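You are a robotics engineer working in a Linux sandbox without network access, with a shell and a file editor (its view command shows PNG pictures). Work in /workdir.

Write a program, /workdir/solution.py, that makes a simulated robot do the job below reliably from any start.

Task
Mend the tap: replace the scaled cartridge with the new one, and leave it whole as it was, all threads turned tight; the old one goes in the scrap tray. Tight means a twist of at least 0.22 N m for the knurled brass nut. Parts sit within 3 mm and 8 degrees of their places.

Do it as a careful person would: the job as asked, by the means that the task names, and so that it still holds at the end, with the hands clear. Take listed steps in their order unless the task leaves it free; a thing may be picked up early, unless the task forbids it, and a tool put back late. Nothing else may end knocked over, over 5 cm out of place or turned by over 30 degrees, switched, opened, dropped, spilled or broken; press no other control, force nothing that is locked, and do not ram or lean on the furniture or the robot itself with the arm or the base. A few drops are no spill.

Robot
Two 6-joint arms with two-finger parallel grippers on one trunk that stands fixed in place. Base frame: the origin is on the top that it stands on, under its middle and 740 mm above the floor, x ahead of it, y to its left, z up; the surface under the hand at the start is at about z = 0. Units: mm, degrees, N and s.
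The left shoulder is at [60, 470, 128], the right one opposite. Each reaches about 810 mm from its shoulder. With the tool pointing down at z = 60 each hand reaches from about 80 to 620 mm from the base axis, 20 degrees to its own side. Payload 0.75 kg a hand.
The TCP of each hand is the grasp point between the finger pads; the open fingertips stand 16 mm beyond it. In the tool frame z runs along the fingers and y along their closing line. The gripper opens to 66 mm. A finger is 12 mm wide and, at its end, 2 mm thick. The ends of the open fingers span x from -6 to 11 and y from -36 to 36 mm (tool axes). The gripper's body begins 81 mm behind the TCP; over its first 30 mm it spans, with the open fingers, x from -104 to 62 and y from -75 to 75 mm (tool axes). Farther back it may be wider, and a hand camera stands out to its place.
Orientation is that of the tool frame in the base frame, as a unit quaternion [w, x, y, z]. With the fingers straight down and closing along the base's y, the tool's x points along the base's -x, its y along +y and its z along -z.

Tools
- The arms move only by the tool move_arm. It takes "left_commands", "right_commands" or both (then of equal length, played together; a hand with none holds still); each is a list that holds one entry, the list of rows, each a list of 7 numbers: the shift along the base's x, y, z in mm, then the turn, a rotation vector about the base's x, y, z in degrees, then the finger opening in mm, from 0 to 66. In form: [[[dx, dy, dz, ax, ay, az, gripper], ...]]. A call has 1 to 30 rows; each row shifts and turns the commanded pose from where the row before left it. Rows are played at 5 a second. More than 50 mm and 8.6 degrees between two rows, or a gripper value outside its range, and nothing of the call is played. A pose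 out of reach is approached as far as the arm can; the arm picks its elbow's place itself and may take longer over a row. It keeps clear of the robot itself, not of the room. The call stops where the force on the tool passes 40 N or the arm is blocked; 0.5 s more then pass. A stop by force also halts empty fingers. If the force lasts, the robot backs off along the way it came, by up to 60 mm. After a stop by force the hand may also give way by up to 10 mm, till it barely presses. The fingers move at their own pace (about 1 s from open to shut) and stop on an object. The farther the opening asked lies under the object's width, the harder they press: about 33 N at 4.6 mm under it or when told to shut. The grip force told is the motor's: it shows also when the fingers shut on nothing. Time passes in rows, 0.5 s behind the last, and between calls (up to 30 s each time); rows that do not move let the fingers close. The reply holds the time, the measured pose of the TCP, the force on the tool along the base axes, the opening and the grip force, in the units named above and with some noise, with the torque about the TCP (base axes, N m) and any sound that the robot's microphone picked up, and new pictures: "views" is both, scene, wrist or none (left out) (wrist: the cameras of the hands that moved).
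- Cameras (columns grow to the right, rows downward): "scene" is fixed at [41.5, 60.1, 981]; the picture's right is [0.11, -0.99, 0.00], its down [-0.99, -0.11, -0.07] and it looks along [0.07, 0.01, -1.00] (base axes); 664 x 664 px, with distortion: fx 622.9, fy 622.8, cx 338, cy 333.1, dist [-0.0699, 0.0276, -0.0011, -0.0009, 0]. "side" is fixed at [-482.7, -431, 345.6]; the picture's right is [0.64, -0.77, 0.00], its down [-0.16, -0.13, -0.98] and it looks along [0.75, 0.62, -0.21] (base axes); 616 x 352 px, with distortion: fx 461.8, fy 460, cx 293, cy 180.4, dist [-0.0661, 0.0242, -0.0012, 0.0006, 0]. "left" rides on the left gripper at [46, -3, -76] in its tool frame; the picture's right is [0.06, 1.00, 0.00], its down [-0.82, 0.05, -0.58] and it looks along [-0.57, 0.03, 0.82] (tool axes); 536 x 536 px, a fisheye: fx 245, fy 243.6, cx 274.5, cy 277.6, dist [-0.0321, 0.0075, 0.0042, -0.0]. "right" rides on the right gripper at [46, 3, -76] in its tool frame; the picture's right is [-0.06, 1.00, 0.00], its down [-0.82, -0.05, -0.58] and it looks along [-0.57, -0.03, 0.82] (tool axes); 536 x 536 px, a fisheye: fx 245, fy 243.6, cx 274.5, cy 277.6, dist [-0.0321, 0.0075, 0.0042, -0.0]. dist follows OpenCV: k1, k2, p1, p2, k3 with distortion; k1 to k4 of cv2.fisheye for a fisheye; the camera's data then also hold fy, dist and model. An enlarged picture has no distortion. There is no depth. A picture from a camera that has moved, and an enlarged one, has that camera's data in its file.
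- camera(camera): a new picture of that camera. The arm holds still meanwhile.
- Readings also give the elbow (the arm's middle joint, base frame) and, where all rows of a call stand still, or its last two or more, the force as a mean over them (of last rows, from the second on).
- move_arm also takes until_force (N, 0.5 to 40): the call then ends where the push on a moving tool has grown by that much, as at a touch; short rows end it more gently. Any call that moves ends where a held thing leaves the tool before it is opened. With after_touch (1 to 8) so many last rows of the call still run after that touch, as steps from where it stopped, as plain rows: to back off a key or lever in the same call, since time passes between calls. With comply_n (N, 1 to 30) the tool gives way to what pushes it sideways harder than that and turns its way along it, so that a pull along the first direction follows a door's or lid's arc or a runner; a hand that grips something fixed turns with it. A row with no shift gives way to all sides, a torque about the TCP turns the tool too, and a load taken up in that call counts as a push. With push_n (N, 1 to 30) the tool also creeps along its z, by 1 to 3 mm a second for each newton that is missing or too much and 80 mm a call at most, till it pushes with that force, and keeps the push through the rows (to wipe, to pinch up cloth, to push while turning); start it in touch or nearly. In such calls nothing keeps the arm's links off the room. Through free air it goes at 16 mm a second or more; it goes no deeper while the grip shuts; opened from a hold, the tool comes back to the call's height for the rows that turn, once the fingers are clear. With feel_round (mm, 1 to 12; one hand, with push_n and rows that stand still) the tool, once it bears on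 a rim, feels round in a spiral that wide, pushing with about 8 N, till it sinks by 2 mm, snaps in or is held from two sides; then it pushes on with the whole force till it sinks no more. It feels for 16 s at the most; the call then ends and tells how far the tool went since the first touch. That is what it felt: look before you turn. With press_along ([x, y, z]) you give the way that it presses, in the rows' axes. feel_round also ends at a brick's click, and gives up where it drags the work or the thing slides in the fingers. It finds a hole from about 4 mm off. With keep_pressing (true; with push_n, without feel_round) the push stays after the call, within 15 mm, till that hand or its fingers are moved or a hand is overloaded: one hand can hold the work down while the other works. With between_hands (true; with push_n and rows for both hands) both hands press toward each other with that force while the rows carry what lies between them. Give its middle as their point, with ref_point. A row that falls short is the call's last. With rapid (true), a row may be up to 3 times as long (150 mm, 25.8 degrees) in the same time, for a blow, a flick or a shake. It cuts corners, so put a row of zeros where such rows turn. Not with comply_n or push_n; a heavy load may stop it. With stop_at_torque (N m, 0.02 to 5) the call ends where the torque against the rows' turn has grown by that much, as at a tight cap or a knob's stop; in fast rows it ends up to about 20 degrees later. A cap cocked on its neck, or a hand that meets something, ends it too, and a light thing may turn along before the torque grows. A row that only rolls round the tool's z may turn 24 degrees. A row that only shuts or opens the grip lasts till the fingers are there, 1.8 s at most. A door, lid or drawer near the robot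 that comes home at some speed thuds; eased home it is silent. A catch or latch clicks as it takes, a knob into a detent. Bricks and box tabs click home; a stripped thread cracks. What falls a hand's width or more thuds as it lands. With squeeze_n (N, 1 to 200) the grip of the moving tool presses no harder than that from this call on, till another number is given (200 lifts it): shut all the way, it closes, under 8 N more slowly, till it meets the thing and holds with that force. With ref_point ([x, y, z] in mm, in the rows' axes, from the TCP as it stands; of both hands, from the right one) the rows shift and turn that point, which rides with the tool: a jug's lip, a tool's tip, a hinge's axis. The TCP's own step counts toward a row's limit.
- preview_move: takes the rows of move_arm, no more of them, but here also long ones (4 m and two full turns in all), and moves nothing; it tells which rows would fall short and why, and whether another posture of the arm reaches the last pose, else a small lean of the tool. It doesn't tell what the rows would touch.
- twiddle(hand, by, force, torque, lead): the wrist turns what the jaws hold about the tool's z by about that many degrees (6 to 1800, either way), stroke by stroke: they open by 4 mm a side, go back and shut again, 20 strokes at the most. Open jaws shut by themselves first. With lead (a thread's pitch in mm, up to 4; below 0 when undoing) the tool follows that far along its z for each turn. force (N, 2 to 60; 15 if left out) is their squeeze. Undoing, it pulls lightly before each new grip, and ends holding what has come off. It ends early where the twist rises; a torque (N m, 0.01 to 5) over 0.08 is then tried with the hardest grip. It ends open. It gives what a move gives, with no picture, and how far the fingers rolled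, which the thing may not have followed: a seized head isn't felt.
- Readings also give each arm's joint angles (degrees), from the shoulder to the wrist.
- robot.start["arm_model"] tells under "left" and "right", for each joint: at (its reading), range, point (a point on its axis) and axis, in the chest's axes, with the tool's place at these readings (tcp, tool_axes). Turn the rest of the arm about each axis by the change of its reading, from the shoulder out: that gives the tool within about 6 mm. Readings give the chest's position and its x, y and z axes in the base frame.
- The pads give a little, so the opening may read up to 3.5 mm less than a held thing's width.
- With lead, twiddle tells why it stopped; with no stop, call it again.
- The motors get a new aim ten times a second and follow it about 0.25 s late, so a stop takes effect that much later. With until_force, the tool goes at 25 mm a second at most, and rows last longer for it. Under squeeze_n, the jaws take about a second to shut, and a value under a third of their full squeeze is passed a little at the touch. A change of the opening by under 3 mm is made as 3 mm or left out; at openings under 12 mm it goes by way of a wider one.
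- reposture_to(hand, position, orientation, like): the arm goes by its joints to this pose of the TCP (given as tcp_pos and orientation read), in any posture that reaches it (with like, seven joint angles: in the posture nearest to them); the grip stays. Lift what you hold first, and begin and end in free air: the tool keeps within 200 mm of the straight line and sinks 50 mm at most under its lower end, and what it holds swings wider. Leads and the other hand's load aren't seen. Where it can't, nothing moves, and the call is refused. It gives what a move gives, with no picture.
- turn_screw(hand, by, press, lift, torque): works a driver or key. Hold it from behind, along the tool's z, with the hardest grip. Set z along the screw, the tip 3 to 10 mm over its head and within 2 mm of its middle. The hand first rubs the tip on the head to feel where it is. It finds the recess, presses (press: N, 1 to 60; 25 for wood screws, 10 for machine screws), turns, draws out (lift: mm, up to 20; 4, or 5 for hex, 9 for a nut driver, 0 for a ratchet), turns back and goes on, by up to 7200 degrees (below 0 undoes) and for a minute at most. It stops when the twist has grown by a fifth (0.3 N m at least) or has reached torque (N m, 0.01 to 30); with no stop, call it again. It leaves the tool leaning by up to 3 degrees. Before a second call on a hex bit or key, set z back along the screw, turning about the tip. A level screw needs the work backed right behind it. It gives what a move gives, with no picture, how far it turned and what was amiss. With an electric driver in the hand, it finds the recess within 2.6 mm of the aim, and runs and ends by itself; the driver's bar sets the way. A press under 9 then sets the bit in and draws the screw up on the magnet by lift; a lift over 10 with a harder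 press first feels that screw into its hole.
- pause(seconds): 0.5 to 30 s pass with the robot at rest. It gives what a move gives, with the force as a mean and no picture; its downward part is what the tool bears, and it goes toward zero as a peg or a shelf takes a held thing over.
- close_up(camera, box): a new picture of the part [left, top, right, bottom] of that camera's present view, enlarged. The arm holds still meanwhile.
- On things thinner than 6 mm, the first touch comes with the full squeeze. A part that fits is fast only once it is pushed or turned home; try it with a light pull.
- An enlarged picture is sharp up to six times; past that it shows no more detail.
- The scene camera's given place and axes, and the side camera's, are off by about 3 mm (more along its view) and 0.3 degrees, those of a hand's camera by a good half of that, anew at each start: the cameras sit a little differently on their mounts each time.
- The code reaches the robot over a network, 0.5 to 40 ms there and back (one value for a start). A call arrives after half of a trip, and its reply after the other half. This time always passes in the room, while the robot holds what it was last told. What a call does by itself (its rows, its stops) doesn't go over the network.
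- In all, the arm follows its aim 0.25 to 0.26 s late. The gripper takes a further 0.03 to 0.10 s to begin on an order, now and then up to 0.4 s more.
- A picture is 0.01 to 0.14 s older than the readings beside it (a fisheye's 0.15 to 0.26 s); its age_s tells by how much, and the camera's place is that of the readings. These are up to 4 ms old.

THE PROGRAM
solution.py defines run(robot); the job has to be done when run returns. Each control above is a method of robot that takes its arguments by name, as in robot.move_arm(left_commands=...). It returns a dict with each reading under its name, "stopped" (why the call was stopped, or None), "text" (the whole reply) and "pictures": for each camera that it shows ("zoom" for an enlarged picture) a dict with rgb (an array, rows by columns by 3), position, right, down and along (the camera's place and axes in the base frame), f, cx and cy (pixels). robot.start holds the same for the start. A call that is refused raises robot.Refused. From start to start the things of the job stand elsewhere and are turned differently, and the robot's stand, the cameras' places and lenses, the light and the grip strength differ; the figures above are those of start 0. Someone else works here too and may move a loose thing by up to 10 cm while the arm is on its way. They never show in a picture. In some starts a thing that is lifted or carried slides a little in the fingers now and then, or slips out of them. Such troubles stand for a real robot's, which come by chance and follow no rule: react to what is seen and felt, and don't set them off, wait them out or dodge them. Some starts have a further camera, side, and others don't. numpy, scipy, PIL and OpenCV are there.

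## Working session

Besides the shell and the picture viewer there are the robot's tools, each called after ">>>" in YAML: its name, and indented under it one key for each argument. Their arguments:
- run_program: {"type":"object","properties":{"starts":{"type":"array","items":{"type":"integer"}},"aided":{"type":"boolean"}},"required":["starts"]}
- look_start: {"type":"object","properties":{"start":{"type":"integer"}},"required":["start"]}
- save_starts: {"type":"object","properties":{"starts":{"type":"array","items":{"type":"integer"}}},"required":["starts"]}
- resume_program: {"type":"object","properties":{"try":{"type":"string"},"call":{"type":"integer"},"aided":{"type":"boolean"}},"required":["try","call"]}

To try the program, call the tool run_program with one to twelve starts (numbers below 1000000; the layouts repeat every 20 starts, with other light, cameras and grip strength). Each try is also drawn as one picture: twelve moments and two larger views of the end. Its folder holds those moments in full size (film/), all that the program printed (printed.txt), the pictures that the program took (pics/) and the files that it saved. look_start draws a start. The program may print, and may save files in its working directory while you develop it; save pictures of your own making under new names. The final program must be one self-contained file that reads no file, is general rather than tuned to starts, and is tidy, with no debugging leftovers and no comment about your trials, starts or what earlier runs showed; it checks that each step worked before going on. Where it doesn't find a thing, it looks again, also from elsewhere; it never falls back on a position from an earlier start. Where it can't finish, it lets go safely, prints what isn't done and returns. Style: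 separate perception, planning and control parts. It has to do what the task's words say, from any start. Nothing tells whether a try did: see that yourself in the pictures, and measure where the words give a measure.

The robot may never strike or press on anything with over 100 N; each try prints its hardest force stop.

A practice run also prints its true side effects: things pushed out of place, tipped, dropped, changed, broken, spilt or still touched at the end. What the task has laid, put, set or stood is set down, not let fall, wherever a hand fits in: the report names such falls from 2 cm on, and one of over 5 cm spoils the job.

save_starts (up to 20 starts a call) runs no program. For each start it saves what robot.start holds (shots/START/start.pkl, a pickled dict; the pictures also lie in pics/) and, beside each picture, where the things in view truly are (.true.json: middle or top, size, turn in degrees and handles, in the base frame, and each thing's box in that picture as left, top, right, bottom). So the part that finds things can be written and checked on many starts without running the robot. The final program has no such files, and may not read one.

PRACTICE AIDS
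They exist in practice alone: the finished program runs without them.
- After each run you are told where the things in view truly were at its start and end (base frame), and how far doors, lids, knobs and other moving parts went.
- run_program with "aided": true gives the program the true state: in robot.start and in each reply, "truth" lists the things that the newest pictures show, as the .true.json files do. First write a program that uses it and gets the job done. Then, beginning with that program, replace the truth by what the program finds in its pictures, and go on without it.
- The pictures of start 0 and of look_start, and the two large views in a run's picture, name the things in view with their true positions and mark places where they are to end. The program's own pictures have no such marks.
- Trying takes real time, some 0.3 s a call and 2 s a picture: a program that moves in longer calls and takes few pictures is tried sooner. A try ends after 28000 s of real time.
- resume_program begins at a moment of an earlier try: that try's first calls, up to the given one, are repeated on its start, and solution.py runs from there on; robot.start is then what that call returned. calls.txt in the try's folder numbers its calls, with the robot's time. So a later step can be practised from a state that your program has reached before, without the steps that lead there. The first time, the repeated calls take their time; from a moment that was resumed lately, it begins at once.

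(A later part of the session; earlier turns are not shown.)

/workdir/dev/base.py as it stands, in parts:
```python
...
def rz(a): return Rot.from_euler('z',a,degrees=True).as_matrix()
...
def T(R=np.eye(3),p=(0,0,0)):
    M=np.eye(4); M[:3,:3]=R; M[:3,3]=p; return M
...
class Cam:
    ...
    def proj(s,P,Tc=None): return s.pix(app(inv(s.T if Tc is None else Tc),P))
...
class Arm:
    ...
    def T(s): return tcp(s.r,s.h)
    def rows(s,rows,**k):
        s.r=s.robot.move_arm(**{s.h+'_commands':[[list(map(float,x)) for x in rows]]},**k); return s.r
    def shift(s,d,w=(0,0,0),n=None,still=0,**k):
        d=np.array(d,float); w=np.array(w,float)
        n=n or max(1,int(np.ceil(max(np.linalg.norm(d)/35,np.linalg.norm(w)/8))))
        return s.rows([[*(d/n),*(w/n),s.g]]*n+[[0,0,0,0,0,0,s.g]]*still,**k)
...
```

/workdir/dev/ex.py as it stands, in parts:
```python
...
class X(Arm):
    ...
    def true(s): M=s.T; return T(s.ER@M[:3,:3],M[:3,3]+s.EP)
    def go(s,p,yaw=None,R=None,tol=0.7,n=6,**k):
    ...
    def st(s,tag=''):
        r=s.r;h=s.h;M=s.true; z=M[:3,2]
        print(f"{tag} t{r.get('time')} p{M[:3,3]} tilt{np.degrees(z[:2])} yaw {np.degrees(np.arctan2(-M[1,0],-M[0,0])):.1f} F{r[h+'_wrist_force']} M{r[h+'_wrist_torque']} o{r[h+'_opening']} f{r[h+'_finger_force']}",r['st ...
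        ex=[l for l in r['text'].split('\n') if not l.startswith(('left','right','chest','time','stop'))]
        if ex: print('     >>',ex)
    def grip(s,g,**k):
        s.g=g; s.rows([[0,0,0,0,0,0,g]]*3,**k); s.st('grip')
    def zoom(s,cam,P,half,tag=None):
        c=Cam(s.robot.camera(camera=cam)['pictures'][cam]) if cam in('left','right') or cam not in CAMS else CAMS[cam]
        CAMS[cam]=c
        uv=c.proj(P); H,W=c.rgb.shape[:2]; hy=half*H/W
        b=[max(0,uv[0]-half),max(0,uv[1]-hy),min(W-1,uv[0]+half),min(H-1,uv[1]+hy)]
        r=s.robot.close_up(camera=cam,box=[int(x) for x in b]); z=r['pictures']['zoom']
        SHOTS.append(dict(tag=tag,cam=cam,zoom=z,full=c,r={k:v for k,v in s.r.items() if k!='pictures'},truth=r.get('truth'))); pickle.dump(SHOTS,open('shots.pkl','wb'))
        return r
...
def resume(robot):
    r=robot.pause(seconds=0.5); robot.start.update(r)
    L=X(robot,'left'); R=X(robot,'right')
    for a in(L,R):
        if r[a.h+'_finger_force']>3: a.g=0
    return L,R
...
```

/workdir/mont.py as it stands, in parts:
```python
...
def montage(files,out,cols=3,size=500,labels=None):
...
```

```bash
cd /workdir; cat runs/019_start4/printed.txt | grep -v "\['stops so far: 1, the hardest at 43 N'\]" | grep -v "^go(2\|^up" | cut -c1-140
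```

```text
== 1 0 1
go(0) t797.4 p[222.5  49.  165.4] tilt[ 0.27 -0.69] yaw 88.1 F[0.8, -2.4, 1.1] M[0.06, 0.03, -0.02] o36.5 f27.1 
go(0) t798.3 p[221.2  52.1 155.5] tilt[-0.04 -0.03] yaw 88.0 F[1.2, -1.1, 1.0] M[0.03, -0.01, 0.0] o36.5 f26.5 
    T lever ([221.0, 83.0, 156.0], -180.0, 0, [137.0, 174.0])
down t800.9 p[221.3  52.  146.5] tilt[ 0.12 -0.2 ] yaw 88.0 F[-0.4, -0.2, 0.5] M[0.06, 0.01, 0.03] o36.5 f26.4 
    T lever ([221.0, 83.0, 147.0], -180.0, 0, [128.0, 165.0])
spiral t807.2 p[220.9  51.8 136.7] tilt[-0.12 -0.27] yaw 87.8 F[-0.5, -2.1, 0.3] M[0.01, 0.08, 0.05] o36.5 f26.6 
    T lever ([221.0, 83.0, 137.0], 180.0, 0, [118.0, 155.0])
== 1 1.5 2
go(0) t813.0 p[222.7  50.7 164. ] tilt[ 0.27 -0.52] yaw 88.0 F[2.2, -6.0, 0.3] M[0.07, 0.02, -0.03] o36.5 f26.6 
go(0) t814.0 p[222.   52.7 157. ] tilt[ 0.2  -0.28] yaw 88.1 F[1.1, -1.3, -0.9] M[-0.06, -0.05, -0.02] o36.5 f26.5 
    T lever ([222.0, 83.0, 157.0], -180.0, 0, [139.0, 176.0])
down t816.5 p[222.1  52.7 150.6] tilt[ 0.19 -0.45] yaw 88.3 F[0.9, -2.3, 0.5] M[0.07, 0.04, -0.04] o36.5 f26.3 
    T lever ([222.0, 83.0, 151.0], -180.0, 1, [132.0, 170.0])
spiral t822.9 p[221.   52.  136.7] tilt[ 0.   -1.25] yaw 88.4 F[0.9, -1.3, 1.3] M[0.02, 0.05, 0.05] o36.5 f26.7 
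    T lever ([221.0, 83.0, 136.0], -180.0, 1, [117.0, 156.0])
== 1 -2 1
go(0) t828.7 p[219.7  48.4 164.7] tilt[ 0.51 -0.78] yaw 88.0 F[3.2, -5.3, 0.2] M[0.03, 0.08, -0.01] o36.5 f26.4 
go(0) t829.7 p[217.5  51.3 155. ] tilt[ 0.2  -0.28] yaw 87.8 F[2.1, -4.1, 1.3] M[0.04, 0.01, 0.03] o36.5 f26.8 
    T lever ([217.0, 82.0, 155.0], 180.0, 0, [137.0, 174.0])
down t832.2 p[217.6  51.  152. ] tilt[ 0.27 -0.52] yaw 87.8 F[0.0, 0.2, 0.9] M[-0.06, -0.03, 0.0] o36.5 f26.1 stopped in row 10 (left hand):
    T lever ([218.0, 81.0, 152.0], 180.0, 0, [133.0, 171.0])
spiral t838.6 p[220.   52.9 150.1] tilt[ 0.35 -0.61] yaw 88.1 F[1.5, -2.2, 1.7] M[0.04, -0.01, 0.02] o36.5 f27.1 
    T lever ([220.0, 83.0, 150.0], 180.0, 1, [131.0, 169.0])
== 1 0 -1
go(0) t844.4 p[220.   47.8 164.4] tilt[ 0.03 -0.43] yaw 87.8 F[0.6, -0.4, 1.1] M[0.03, -0.03, -0.01] o36.5 f26.6 
go(0) t845.3 p[220.3  48.7 155.4] tilt[0.05 0.05] yaw 87.8 F[1.0, -0.5, 1.8] M[0.02, 0.04, -0.01] o36.5 f26.2 
    T lever ([220.0, 79.0, 156.0], 180.0, 0, [137.0, 174.0])
down t846.9 p[219.4  51.4 151.7] tilt[-0.09  0.71] yaw 87.8 F[-2.1, 4.3, -2.3] M[-0.07, -0.02, -0.01] o36.5 f26.9 stopped in row 5 (left han
    T lever ([220.0, 82.0, 152.0], 180.0, 1, [133.0, 172.0])
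spiral t853.3 p[221.2  51.6 143.6] tilt[-0.26  0.55] yaw 88.0 F[0.5, 0.6, 0.5] M[0.04, 0.07, 0.0] o36.5 f26.6 
    T lever ([221.0, 82.0, 144.0], 180.0, 1, [125.0, 164.0])
== 0 0 1
go(0) t859.1 p[220.3  51.7 164.3] tilt[0.13 0.13] yaw 88.1 F[2.8, -4.3, 1.0] M[0.05, 0.0, -0.03] o36.5 f26.3 
go(0) t860.0 p[219.5  51.  157.6] tilt[-0.04 -0.19] yaw 88.0 F[1.4, -3.4, 0.5] M[0.03, -0.05, 0.03] o36.5 f26.2 
    T lever ([220.0, 81.0, 158.0], 180.0, 0, [139.0, 176.0])
down t862.5 p[219.6  50.8 150.5] tilt[ 0.19 -0.6 ] yaw 87.8 F[2.3, -4.0, 2.8] M[0.02, 0.02, 0.08] o36.5 f26.7 
    T lever ([220.0, 81.0, 151.0], 180.0, 0, [132.0, 169.0])
spiral t868.9 p[220.9  52.  136.4] tilt[ 0.26 -0.85] yaw 88.0 F[0.6, 0.5, 0.4] M[-0.08, -0.05, 0.03] o36.5 f26.6 
    T lever ([221.0, 83.0, 136.0], 180.0, 1, [117.0, 155.0])
== 0 1.5 2
go(0) t874.7 p[222.2  52.5 164.9] tilt[ 0.2  -0.12] yaw 88.0 F[2.3, -5.2, -0.4] M[0.01, 0.1, -0.06] o36.5 f26.0 
go(0) t875.6 p[222.1  52.5 159.2] tilt[ 0.28 -0.36] yaw 88.0 F[0.7, -3.2, 0.8] M[0.05, 0.01, -0.05] o36.5 f26.9 
    T lever ([222.0, 83.0, 159.0], 180.0, 0, [141.0, 178.0])
down t878.2 p[222.4  52.3 150.5] tilt[ 0.35 -0.61] yaw 88.1 F[0.3, -1.3, 2.2] M[0.05, 0.03, 0.0] o36.5 f26.7 
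    T lever ([222.0, 83.0, 151.0], 180.0, 1, [132.0, 170.0])
spiral t884.5 p[221.2  52.3 136.5] tilt[ 0.25 -1.17] yaw 88.0 F[-2.1, 0.6, -2.4] M[-0.08, -0.13, 0.03] o36.5 f26.6 
    T lever ([221.0, 83.0, 136.0], 180.0, 1, [117.0, 156.0])
== 0 -2 1
go(0) t890.4 p[218.9  51.8 162.3] tilt[0.21 0.04] yaw 88.1 F[2.2, -4.7, -0.1] M[-0.09, -0.01, 0.02] o36.5 f26.7 
go(0) t891.3 p[219.2  50.7 159.5] tilt[ 0.27 -0.37] yaw 88.3 F[0.9, -2.1, -0.2] M[0.05, 0.01, 0.06] o36.5 f26.7 
    T lever ([219.0, 81.0, 160.0], 180.0, 0, [141.0, 178.0])
down t893.8 p[218.2  50.8 152. ] tilt[ 0.19 -0.6 ] yaw 88.0 F[0.1, -0.6, 0.7] M[0.03, -0.02, 0.04] o36.5 f26.7 
    T lever ([218.0, 81.0, 152.0], 180.0, 0, [133.0, 171.0])
spiral t900.2 p[220.9  52.1 136.9] tilt[ 0.27 -0.69] yaw 88.1 F[2.5, -2.0, -0.3] M[0.0, 0.02, 0.0] o36.5 f26.8 
    T lever ([221.0, 83.0, 137.0], 180.0, 0, [118.0, 156.0])
== 0 0 -1
go(0) t906.0 p[221.   47.1 168.7] tilt[ 0.34 -0.77] yaw 88.0 F[1.9, -2.8, 0.4] M[-0.01, 0.01, -0.06] o36.5 f26.1 
go(0) t906.9 p[220.2  48.7 157.8] tilt[ 0.27 -0.52] yaw 87.8 F[-0.2, 0.0, 0.9] M[-0.03, -0.03, 0.0] o36.5 f26.8 
    T lever ([220.0, 79.0, 158.0], 179.0, 0, [139.0, 177.0])
down t909.0 p[219.1  51.  152.3] tilt[0.05 0.05] yaw 88.0 F[-2.5, 4.6, -2.8] M[-0.04, -0.01, -0.02] o36.5 f26.6 stopped in row 8 (left hand)
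    T lever ([219.0, 82.0, 153.0], 179.0, 0, [134.0, 171.0])
spiral t915.4 p[220.6  51.9 146.6] tilt[ 0.28 -0.2 ] yaw 88.1 F[-1.0, 3.6, -2.1] M[-0.05, 0.01, -0.01] o36.5 f26.9 
    T lever ([221.0, 83.0, 147.0], 180.0, 0, [128.0, 166.0])
```

```bash
cd /workdir; grep "900.2" runs/019_start4/calls.txt; cat > solution.py <<'EOF'
import sys; sys.path.insert(0,'/workdir/dev')
from ex import *
def get(robot,name):
    for t in robot.camera(camera='side')['truth']:
        if name in t['name'] and 'centre' in t: return t
def pr(robot,name):
    t=get(robot,name); print('    T',name,t and (t['centre'],t['yaw'],t['tilt'],t['foot_top_z'])); return t
def run(robot):
    L,R=resume(robot); x,y=221,50
    for f in (4,8,12,16,20,24):
        L.rows([[0,0,0,0,0,0,0]]*5,push_n=f); L.st(f'push {f}'); pr(robot,'lever')
        if 'heard' in L.r['text']: break
    print({k:v for k,v in L.r.items() if k not in('text','pictures','truth')})
    L.rows([[0,0,0,0,0,0,0]]*5,push_n=1); L.st(f'relax'); pr(robot,'lever')
    L.grip(60); L.shift([0,0,60]); pr(robot,'lever')
    L.zoom('side',[x,y,125],40,'lever down')
EOF
```

```text
545 900.2 s move_arm
546 900.2 s camera
```

>>> resume_program:
  try: "runs/019_start4"
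  call: 545
  aided: true

```text
start 4: the program ran to its end; ended at 914 s after 20 calls; force stops 0; side effects: none; picture: runs/020_start4/film.png
truly, at the start (base frame, mm): cartridge middle [280.0, -47.0, 43.0], turned -145.0 degrees; chrome dome cover middle [221.0, 50.0, 87.0], turned -180.0 degrees; chrome tap lever middle [221.0, 82.0, 135.0], turned -180.0 degrees; scrap tray top [211.0, -273.0, 4.0], turned -92.0 degrees; tap leaflet middle [439.0, 258.0, 133.0], turned -83.0 degrees; scrap tray middle [211.0, -273.0, 15.0], turned -92.0 degrees
truly, at the end (base frame, mm): cartridge middle [280.0, -47.0, 43.0], turned -145.0 degrees; knurled brass nut middle [221.0, 50.0, 88.0], turned -145.0 degrees; chrome dome cover middle [221.0, 50.0, 87.0], turned 179.0 degrees; chrome tap lever middle [240.0, 210.0, 18.0], turned 53.0 degrees; scaled cartridge middle [221.0, 49.0, 91.0], turned 180.0 degrees; scrap tray top [211.0, -273.0, 4.0], turned -92.0 degrees; scrap tray middle [211.0, -273.0, 15.0], turned -92.0 degrees; tap leaflet middle [439.0, 258.0, 133.0], turned -83.0 degrees
push 4 t902.2 p[216.5  51.7 152.2] tilt[ 0.34 -0.93] yaw 88.0 F[0.9, 2.0, 8.4] M[0.14, -0.01, 0.01] o36.5 f25.9 
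    T lever ([217.0, 83.0, 151.0], 179.0, 3, [129.0, 172.0])
push 8 t903.8 p[216.6  51.4 152.2] tilt[ 0.33 -1.09] yaw 88.0 F[0.2, 0.8, 9.6] M[0.11, -0.05, -0.02] o36.5 f26.5 
    T lever ([217.0, 82.0, 151.0], 179.0, 4, [129.0, 172.0])
push 12 t905.4 p[216.5  50.9 152.5] tilt[ 0.56 -1.51] yaw 87.9 F[-1.3, 1.8, 12.4] M[0.15, -0.03, 0.01] o36.5 f26.8 
    T lever ([217.0, 82.0, 150.0], 179.0, 4, [128.0, 173.0])
push 16 t906.9 p[216.5  50.6 152.2] tilt[ 0.7  -2.16] yaw 87.9 F[-0.2, 1.6, 15.9] M[0.15, -0.04, 0.04] o36.5 f26.3 
    T lever ([217.0, 82.0, 150.0], 179.0, 4, [128.0, 173.0])
push 20 t908.5 p[216.9  49.6 150.5] tilt[ 1.01 -2.82] yaw 87.9 F[-1.5, 3.5, 19.7] M[0.15, -0.11, 0.06] o36.5 f26.2 
    T lever ([217.0, 80.0, 153.0], 178.0, 2, [133.0, 173.0])
push 24 t910.0 p[216.9  47.7 148.1] tilt[ 1.14 -3.47] yaw 87.7 F[-1.8, 2.0, 20.3] M[0.06, -0.12, 0.06] o36.5 f26.6 
    T lever ([218.0, 76.0, 157.0], 177.0, 10, [129.0, 185.0])
{'stopped': None, 'time': 910.0, 'left_tcp_pos': [220.2, 54.3, 148.5], 'left_orientation': [-0.019, -0.704, 0.71, -0.009], 'left_wrist_force': [-1.8, 2.0, 20.3], 'left_mean force': [-1.65, 3.33, 21.6], 'left_wrist_torque': [0.06, -0.12, 0.06], 'left_opening': 36.5, 'left_finger_force': 26.6, 'left_joint angles': [68.2, 16.8, 0.0, 82.9, 1.6, 78.6, 157.5], 'left_elbow': [113.0, 336.9, 398.1], 'right_tcp_pos': [260.6, -344.1, 300.5], 'right_orientation': [-0.004, -0.004, 1.0, -0.003], 'right_wrist_force': [0.1, -0.2, 0.0], 'right_mean force': [0.44, -0.28, -0.09], 'right_wrist_torque': [-0.01, 0.04, -0.01], 'right_opening': 66.1, 'right_finger_force': 0.1, 'right_joint angles': [32.1, -21.1, 0.0, 97.4, -0.1, 104.4, 31.7], 'right_elbow': [16.0, -498.1, 429.0], "left joints allow a turn about the tool's z of": [330.0, -10.0], 'chest position': [0.1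, -0.1, 127.9], 'chest axes': [[1.0, 0.0, 0.0001], [0.0, 1.0, 0.0], [-0.0001, 0.0, 1.0]], 'stops so far': '1, the hardest at 43 N'}
relax t911.5 p[216.5  49.2 148.6] tilt[ 0.55 -1.99] yaw 87.8 F[-1.7, 1.1, 3.3] M[-0.17, -0.12, -0.01] o36.5 f26.3 
    T lever ([217.0, 77.0, 158.0], 177.0, 12, [129.0, 188.0])
grip t913.1 p[215.2  51.9 143.5] tilt[ 0.03 -0.44] yaw 88.0 F[0.1, 0.6, 0.1] M[0.04, 0.06, 0.02] o59.6 f0.1 
    T lever ([240.0, 210.0, 18.0], 53.0, 0, [0.0, 37.0])
```

```bash
cd /workdir; cat runs/020_start4/printed.txt | grep -v "\['stops so far: 1, the hardest at 43 N'\]" | cut -c1-1500; rm view/b.png; cd runs/004_start4; python -c "
import pickle
D=pickle.load(open('data.pkl','rb')); print(type(D), D.keys() if isinstance(D,dict) else len(D))
"; cat solution.py
```

```text
push 4 t902.2 p[216.5  51.7 152.2] tilt[ 0.34 -0.93] yaw 88.0 F[0.9, 2.0, 8.4] M[0.14, -0.01, 0.01] o36.5 f25.9 
    T lever ([217.0, 83.0, 151.0], 179.0, 3, [129.0, 172.0])
push 8 t903.8 p[216.6  51.4 152.2] tilt[ 0.33 -1.09] yaw 88.0 F[0.2, 0.8, 9.6] M[0.11, -0.05, -0.02] o36.5 f26.5 
    T lever ([217.0, 82.0, 151.0], 179.0, 4, [129.0, 172.0])
push 12 t905.4 p[216.5  50.9 152.5] tilt[ 0.56 -1.51] yaw 87.9 F[-1.3, 1.8, 12.4] M[0.15, -0.03, 0.01] o36.5 f26.8 
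    T lever ([217.0, 82.0, 150.0], 179.0, 4, [128.0, 173.0])
push 16 t906.9 p[216.5  50.6 152.2] tilt[ 0.7  -2.16] yaw 87.9 F[-0.2, 1.6, 15.9] M[0.15, -0.04, 0.04] o36.5 f26.3 
    T lever ([217.0, 82.0, 150.0], 179.0, 4, [128.0, 173.0])
push 20 t908.5 p[216.9  49.6 150.5] tilt[ 1.01 -2.82] yaw 87.9 F[-1.5, 3.5, 19.7] M[0.15, -0.11, 0.06] o36.5 f26.2 
    T lever ([217.0, 80.0, 153.0], 178.0, 2, [133.0, 173.0])
push 24 t910.0 p[216.9  47.7 148.1] tilt[ 1.14 -3.47] yaw 87.7 F[-1.8, 2.0, 20.3] M[0.06, -0.12, 0.06] o36.5 f26.6 
    T lever ([218.0, 76.0, 157.0], 177.0, 10, [129.0, 185.0])
{'stopped': None, 'time': 910.0, 'left_tcp_pos': [220.2, 54.3, 148.5], 'left_orientation': [-0.019, -0.704, 0.71, -0.009], 'left_wrist_force': [-1.8, 2.0, 20.3], 'left_mean force': [-1.65, 3.33, 21.6], 'left_wrist_torque': [0.06, -0.12, 0.06], 'left_opening': 36.5, 'left_finger_force': 26.6, 'left_joint angles': [68.2, 16.8, 0.0, 82.9, 1.6, 78.6, 157.5], 'left_elbow': [113.0, 336.9, 398.1], 'right_tcp_pos': [260.6, -344.1, 300.5], 'right_orientation': [-0.004, -0.004, 1.0, -0.003], 'right_wrist_force': [0.1, -0.2, 0.0], 'right_mean force': [0.44, -0.28, -0.09], 'right_wrist_torque': [-0.01, 0.04, -0.01], 'right_opening': 66.1, 'right_finger_force': 0.1, 'right_joint angles': [32.1, -21.1, 0.0, 97.4, -0.1, 104.4, 31.7], 'right_elbow': [16.0, -498.1, 429.0], "left joints allow a turn about the tool's z of": [330.0, -10.0], 'chest position': [0.1, -0.1, 127.9], 'chest axes': [[1.0, 0.0, 0.0001], [0.0, 1.0, 0.0], [-0.0001, 0.0, 1.0]], 'stops so far': '1, the hardest at 43 N'}
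relax t911.5 p[216.5  49.2 148.6] tilt[ 0.55 -1.99] yaw 87.8 F[-1.7, 1.1, 3.3] M[-0.17, -0.12, -0.01] o36.5 f26.3 
    T lever ([217.0, 77.0, 158.0], 177.0, 12, [129.0, 188.0])
grip t913.1 p[215.2  51.9 143.5] tilt[ 0.03 -0.44] yaw 88.0 F[0.1, 0.6, 0.1] M[0.04, 0.06, 0.02] o59.6 f0.1 
    T lever ([240.0, 210.0, 18.0], 53.0, 0, [0.0, 37.0])
<class 'dict'> dict_keys(['data', 'tap', 'start'])
import sys; sys.path.insert(0,'/workdir/dev')
from base import *
def run(robot):
    tap=[t for t in robot.start['truth'] if 'dome' in t['name']][0]['centre']
    L=Arm(robot,'left'); R=Arm(robot,'right')
    R.shift([-60,-200,30])
    data=[]
    def shot(tag):
        r=L.r; L.say(tag); print('   cmd',np.round(L.cmd[:3,3],1),np.round(logr(L.cmd[:3,:3]@DOWN.T),2),r['left_joint angles'])
        p=robot.camera(camera='left')['pictures']['left']
        c=Cam(p); uv=c.proj([tap[0],tap[1],8]); 
        b=[max(0,uv[0]-90),max(0,uv[1]-90),min(535,uv[0]+90),min(535,uv[1]+90)]
        z=robot.close_up(camera='left',box=[int(x) for x in b])['pictures']['zoom']
        data.append(dict(r={k:v for k,v in r.items() if k!='pictures'},cmd=L.cmd.copy(),fish=p,zoom=z,tag=tag))
    L.to(T(DOWN,[250,200,260]))
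    for dx,dy,z,yaw in [(0,0,220,0),(0,0,180,0),(30,0,180,0),(0,0,180,0),(-30,0,180,0),(0,0,180,0),(0,30,180,0),(0,0,180,0),(0,-30,180,0),(0,0,180,0),(0,0,180,45),(0,0,180,90),(0,0,180,0),(0,0,180,-45),(0,0,180,-90),(0,0,180,-135),(0,0,180,-90),(0,0,180,0)]:
        L.to(T(rz(yaw)@DOWN,[tap[0]+dx,tap[1]+dy,z]),still=2); shot((dx,dy,z,yaw))
    for i in range(3):
        L.shift([0,0,0]); L.say('zero')
    for i in range(8):
        L.shift([0.5,0,0],still=1); L.say('x+.5')
    for i in range(8):
        L.shift([0,0.5,0],still=1); L.say('y+.5')
    for i in range(8):
        L.shift([0,0,0.5],still=1); L.say('z+.5')
    for i in range(8):
        L.shift([0,0,-0.5],still=1); L.say('z-.5')
    pickle.dump(dict(data=data,tap=tap,start=robot.start),open('data.pkl','wb'))
```

```bash
cd /workdir; cat > solution.py <<'EOF'
import sys; sys.path.insert(0,'/workdir/dev')
from ex import *
def get(robot,name):
    for t in robot.camera(camera='side')['truth']:
        if name in t['name'] and 'centre' in t: return t
def pr(robot,name):
    t=get(robot,name); print('    T',name,t and (t['centre'],t['yaw'],t['tilt'],t['foot_top_z'])); return t
def spiral(L,r,wrist,n=29,per=8,**k):
    a=np.arange(n+1)*2*np.pi/per; rr=np.minimum(r*np.arange(n+1)/(n*.7),r); rr[-1]=0
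    P=rr[:,None]*np.c_[np.cos(a),np.sin(a)]; D=np.diff(P,axis=0); w=np.degrees(1/200)*wrist
    L.rows([[*d,0,d[1]*w,-d[0]*w,0,L.g] for d in D],**k); L.st('spiral')
def run(robot):
    L,R=resume(robot); x,y=221,50; dx,dy=0,2
    L.go([x+dx,y+dy,170],88,n=3,tol=.6); L.go([x+dx,y+dy,162],88,n=1,tol=.6); L.go([x+dx,y+dy,155],88,n=1,tol=.6);  pr(robot,'lever')
    L.shift([0,0,-10],n=10,until_force=3); L.st('down'); pr(robot,'lever')
    for i in range(3):
        spiral(L,3.5,0,push_n=2); pr(robot,'lever')
        if L.true[2,3]<139: break
    else: return
    for f in (4,8,12,16,20,24):
        L.rows([[0,0,0,0,0,0,0]]*5,push_n=f); L.st(f'push {f}'); pr(robot,'lever')
        if 'heard' in L.r['text']: break
    print({k:v for k,v in L.r.items() if k not in('text','pictures','truth') and not k.startswith(('left','right'))})
    L.rows([[0,0,0,0,0,0,0]]*5,push_n=1); L.st(f'relax'); pr(robot,'lever')
    L.grip(60); L.shift([0,0,60]); pr(robot,'lever')
    L.zoom('side',[x,y,125],40,'lever down')
EOF
```

```text
(no output)
```

>>> resume_program:
  try: "runs/017_start4"
  call: 469
  aided: true

```text
start 4: the program ran to its end; ended at 819 s after 28 calls; force stops 0; side effects: none; picture: runs/021_start4/film.png
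truly, at the start (base frame, mm): cartridge middle [280.0, -47.0, 43.0], turned -145.0 degrees; chrome dome cover middle [221.0, 50.0, 87.0], turned -180.0 degrees; chrome tap lever middle [221.0, 82.0, 135.0], turned -180.0 degrees; scrap tray top [211.0, -273.0, 4.0], turned -92.0 degrees; tap leaflet middle [439.0, 258.0, 133.0], turned -83.0 degrees; scrap tray middle [211.0, -273.0, 15.0], turned -92.0 degrees
truly, at the end (base frame, mm): cartridge middle [280.0, -47.0, 43.0], turned -145.0 degrees; chrome dome cover middle [221.0, 50.0, 87.0], turned 179.0 degrees; chrome tap lever middle [221.0, 82.0, 135.0], turned 180.0 degrees; scaled cartridge middle [221.0, 49.0, 91.0], turned 180.0 degrees; scrap tray top [211.0, -273.0, 4.0], turned -92.0 degrees; scrap tray middle [211.0, -273.0, 15.0], turned -92.0 degrees; tap leaflet middle [439.0, 258.0, 133.0], turned -83.0 degrees
go(2) t796.5 p[221.5  51.7 168.4] tilt[0.04 0.05] yaw 88.1 F[1.4, -3.3, 0.6] M[-0.01, 0.05, -0.07] o36.5 f26.2 
go(0) t797.4 p[221.   52.9 162.1] tilt[-0.04  0.13] yaw 88.3 F[1.6, -3.6, -0.4] M[0.05, -0.03, -0.03] o36.5 f26.8 
go(0) t798.5 p[221.2  51.9 157.7] tilt[ 0.04 -0.11] yaw 88.2 F[1.2, -3.1, 1.1] M[0.08, 0.02, 0.04] o36.5 f26.7 
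    T lever ([221.0, 83.0, 158.0], -179.0, 0, [139.0, 176.0])
down t801.0 p[221.3  52.2 148.9] tilt[ 0.11 -0.36] yaw 88.3 F[0.3, -1.3, 0.8] M[0.02, 0.02, 0.02] o36.5 f27.0 
    T lever ([221.0, 83.0, 149.0], -179.0, 1, [130.0, 168.0])
spiral t807.4 p[220.9  52.1 136.7] tilt[ 0.25 -1.01] yaw 88.1 F[-1.9, -0.3, -1.8] M[-0.12, -0.09, 0.01] o36.5 f26.2 
    T lever ([221.0, 83.0, 136.0], -180.0, 1, [117.0, 156.0])
push 4 t808.9 p[221.3  51.9 136.1] tilt[ 0.33 -1.1 ] yaw 88.1 F[1.9, -2.4, 10.0] M[0.15, 0.09, 0.0] o36.5 f26.7 
    T lever ([221.0, 83.0, 136.0], -180.0, 1, [116.0, 155.0])
push 8 t810.5 p[221.4  51.9 136.1] tilt[ 0.33 -1.1 ] yaw 88.1 F[0.0, -1.7, 8.4] M[0.05, 0.07, -0.01] o36.5 f27.0 
    T lever ([221.0, 83.0, 136.0], -180.0, 1, [116.0, 155.0])
push 12 t812.0 p[221.4  51.9 135.8] tilt[ 0.41 -1.34] yaw 88.1 F[-0.2, -1.1, 13.3] M[0.15, 0.07, 0.04] o36.5 f26.7 
    T lever ([221.0, 82.0, 136.0], 180.0, 1, [116.0, 155.0])
push 16 t813.5 p[221.5  51.9 135.6] tilt[ 0.63 -1.92] yaw 88.1 F[-0.4, 1.5, 16.0] M[0.09, 0.03, 0.0] o36.5 f25.9 
    T lever ([221.0, 82.0, 136.0], 180.0, 1, [116.0, 155.0])
push 20 t815.1 p[221.   51.8 134.6] tilt[ 0.63 -2.08] yaw 88.1 F[-1.3, 3.6, 21.0] M[0.2, 0.12, 0.13] o36.5 f26.1 
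     >> ['heard: snap']
    T lever ([221.0, 82.0, 135.0], 180.0, 1, [116.0, 154.0])
{'stopped': None, 'time': 815.1, 'chest position': [0.1, -0.1, 127.9], 'chest axes': [[1.0, 0.0, 0.0001], [0.0, 1.0, 0.0], [-0.0001, 0.0, 1.0]], 'heard': 'snap', 'stops so far': '1, the hardest at 43 N'}
relax t816.6 p[221.1  51.6 134.6] tilt[ 0.32 -1.42] yaw 88.1 F[-3.1, 0.6, 0.6] M[-0.35, -0.37, 0.19] o36.5 f26.1 
    T lever ([221.0, 82.0, 135.0], 180.0, 0, [117.0, 154.0])
grip t818.1 p[220.4  53.2 133.6] tilt[ 0.1  -0.68] yaw 88.1 F[-1.0, 1.2, 1.7] M[-0.05, 0.01, 0.06] o59.6 f0.2 
    T lever ([221.0, 82.0, 135.0], 180.0, 0, [117.0, 154.0])
```

```bash
cd /workdir; cat runs/021_start4/printed.txt | grep -v "\['stops so far: 1, the hardest at 43 N'\]" | cut -c1-300
```

```text
go(2) t796.5 p[221.5  51.7 168.4] tilt[0.04 0.05] yaw 88.1 F[1.4, -3.3, 0.6] M[-0.01, 0.05, -0.07] o36.5 f26.2 
go(0) t797.4 p[221.   52.9 162.1] tilt[-0.04  0.13] yaw 88.3 F[1.6, -3.6, -0.4] M[0.05, -0.03, -0.03] o36.5 f26.8 
go(0) t798.5 p[221.2  51.9 157.7] tilt[ 0.04 -0.11] yaw 88.2 F[1.2, -3.1, 1.1] M[0.08, 0.02, 0.04] o36.5 f26.7 
    T lever ([221.0, 83.0, 158.0], -179.0, 0, [139.0, 176.0])
down t801.0 p[221.3  52.2 148.9] tilt[ 0.11 -0.36] yaw 88.3 F[0.3, -1.3, 0.8] M[0.02, 0.02, 0.02] o36.5 f27.0 
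    T lever ([221.0, 83.0, 149.0], -179.0, 1, [130.0, 168.0])
spiral t807.4 p[220.9  52.1 136.7] tilt[ 0.25 -1.01] yaw 88.1 F[-1.9, -0.3, -1.8] M[-0.12, -0.09, 0.01] o36.5 f26.2 
    T lever ([221.0, 83.0, 136.0], -180.0, 1, [117.0, 156.0])
push 4 t808.9 p[221.3  51.9 136.1] tilt[ 0.33 -1.1 ] yaw 88.1 F[1.9, -2.4, 10.0] M[0.15, 0.09, 0.0] o36.5 f26.7 
    T lever ([221.0, 83.0, 136.0], -180.0, 1, [116.0, 155.0])
push 8 t810.5 p[221.4  51.9 136.1] tilt[ 0.33 -1.1 ] yaw 88.1 F[0.0, -1.7, 8.4] M[0.05, 0.07, -0.01] o36.5 f27.0 
    T lever ([221.0, 83.0, 136.0], -180.0, 1, [116.0, 155.0])
push 12 t812.0 p[221.4  51.9 135.8] tilt[ 0.41 -1.34] yaw 88.1 F[-0.2, -1.1, 13.3] M[0.15, 0.07, 0.04] o36.5 f26.7 
    T lever ([221.0, 82.0, 136.0], 180.0, 1, [116.0, 155.0])
push 16 t813.5 p[221.5  51.9 135.6] tilt[ 0.63 -1.92] yaw 88.1 F[-0.4, 1.5, 16.0] M[0.09, 0.03, 0.0] o36.5 f25.9 
    T lever ([221.0, 82.0, 136.0], 180.0, 1, [116.0, 155.0])
push 20 t815.1 p[221.   51.8 134.6] tilt[ 0.63 -2.08] yaw 88.1 F[-1.3, 3.6, 21.0] M[0.2, 0.12, 0.13] o36.5 f26.1 
     >> ['heard: snap']
    T lever ([221.0, 82.0, 135.0], 180.0, 1, [116.0, 154.0])
{'stopped': None, 'time': 815.1, 'chest position': [0.1, -0.1, 127.9], 'chest axes': [[1.0, 0.0, 0.0001], [0.0, 1.0, 0.0], [-0.0001, 0.0, 1.0]], 'heard': 'snap', 'stops so far': '1, the hardest at 43 N'}
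relax t816.6 p[221.1  51.6 134.6] tilt[ 0.32 -1.42] yaw 88.1 F[-3.1, 0.6, 0.6] M[-0.35, -0.37, 0.19] o36.5 f26.1 
    T lever ([221.0, 82.0, 135.0], 180.0, 0, [117.0, 154.0])
grip t818.1 p[220.4  53.2 133.6] tilt[ 0.1  -0.68] yaw 88.1 F[-1.0, 1.2, 1.7] M[-0.05, 0.01, 0.06] o59.6 f0.2 
    T lever ([221.0, 82.0, 135.0], 180.0, 0, [117.0, 154.0])
```

```bash
cd /workdir/dev; cat > t6.py <<'EOF'
from base import *
import sys; sys.path.insert(0,'..'); import mont
ims=[]
for S in range(20):
    st=pickle.load(open(f'../shots/{S}/start.pkl','rb')); c=Cam(st['pictures']['scene'])
    xs=np.arange(640,-200,-2.2); ys=np.arange(420,-420,-2.2); X,Y=np.meshgrid(xs,ys,indexing='ij')
    uv=c.proj(np.stack([X,Y,0*X],-1)).astype(np.float32); im=cv2.remap(c.rgb[...,::-1],uv[...,0],uv[...,1],cv2.INTER_LINEAR)
    for t in json.load(open(f'../shots/{S}/pics/000_scene.true.json'))['things']:
        if 'leaflet' in t['name']:
            P=np.array([[-1,-1],[1,-1],[1,1],[-1,1]])*np.array(t['size'][:2])/2@rz(t['yaw'])[:2,:2].T+t['centre'][:2]
            cv2.polylines(im,[np.c_[(420-P[:,1])/2.2,(640-P[:,0])/2.2].astype(np.int32)],True,(255,0,255),1)
    ims.append(im); print(S,np.round(c.T[:3,3]),st['left_tcp_pos'],st['right_tcp_pos'])
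mont.montage(ims,'../view/b.png',5,382)
EOF
python t6.py
```

```text
0 [ 42.  60. 981.] [361.1, 273.8, 266.8] [335.5, -106.9, 264.7]
1 [-152. -159. 1030.] [283.3, 52.1, 264.6] [300.2, -186.1, 266.5]
2 [  46.  118. 1058.] [322.1, 145.0, 266.0] [305.6, -176.4, 266.5]
3 [ 346.   82. 1203.] [274.8, 223.2, 329.0] [300.5, -470.0, 324.3]
4 [ -52.  117. 1048.] [309.8, 171.6, 266.0] [321.5, -144.0, 265.6]
5 [-290.  204. 1410.] [360.0, 294.0, 267.1] [279.2, -68.8, 265.2]
6 [-104.   97. 1111.] [301.7, 326.1, 299.1] [300.3, -469.1, 324.1]
7 [  82.  121. 1052.] [287.0, 28.4, 264.7] [384.8, -323.4, 266.5]
8 [-131.  172. 1048.] [317.5, 272.9, 267.1] [284.5, -42.3, 264.6]
9 [ -30.  142. 1024.] [316.9, 273.5, 267.1] [282.8, -52.7, 265.0]
10 [ -83.  -33. 1087.] [307.2, 284.2, 309.2] [300.6, -469.8, 324.3]
11 [-208. -102. 1055.] [306.0, 177.0, 266.2] [277.5, -77.8, 298.4]
12 [-311.   68. 1386.] [314.8, 324.2, 305.3] [300.1, -469.7, 323.9]
13 [104. 296. 988.] [274.8, 224.0, 318.8] [284.7, -41.4, 264.8]
14 [  99.  156. 1023.] [326.7, 135.9, 265.3] [298.8, -189.5, 267.1]
15 [ -8.  81. 994.] [319.5, 150.8, 266.0] [281.8, -56.5, 264.8]
16 [  30. -184. 1017.] [328.3, 131.8, 265.4] [327.9, -129.6, 265.2]
17 [-310.  -47. 1427.] [338.4, 398.1, 267.6] [300.3, -469.9, 324.3]
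18 [ 14. 261. 988.] [310.1, 169.9, 266.5] [336.6, -104.2, 265.0]
19 [  -5.  -31. 1096.] [328.6, 258.8, 267.1] [300.3, -469.1, 324.0]
```

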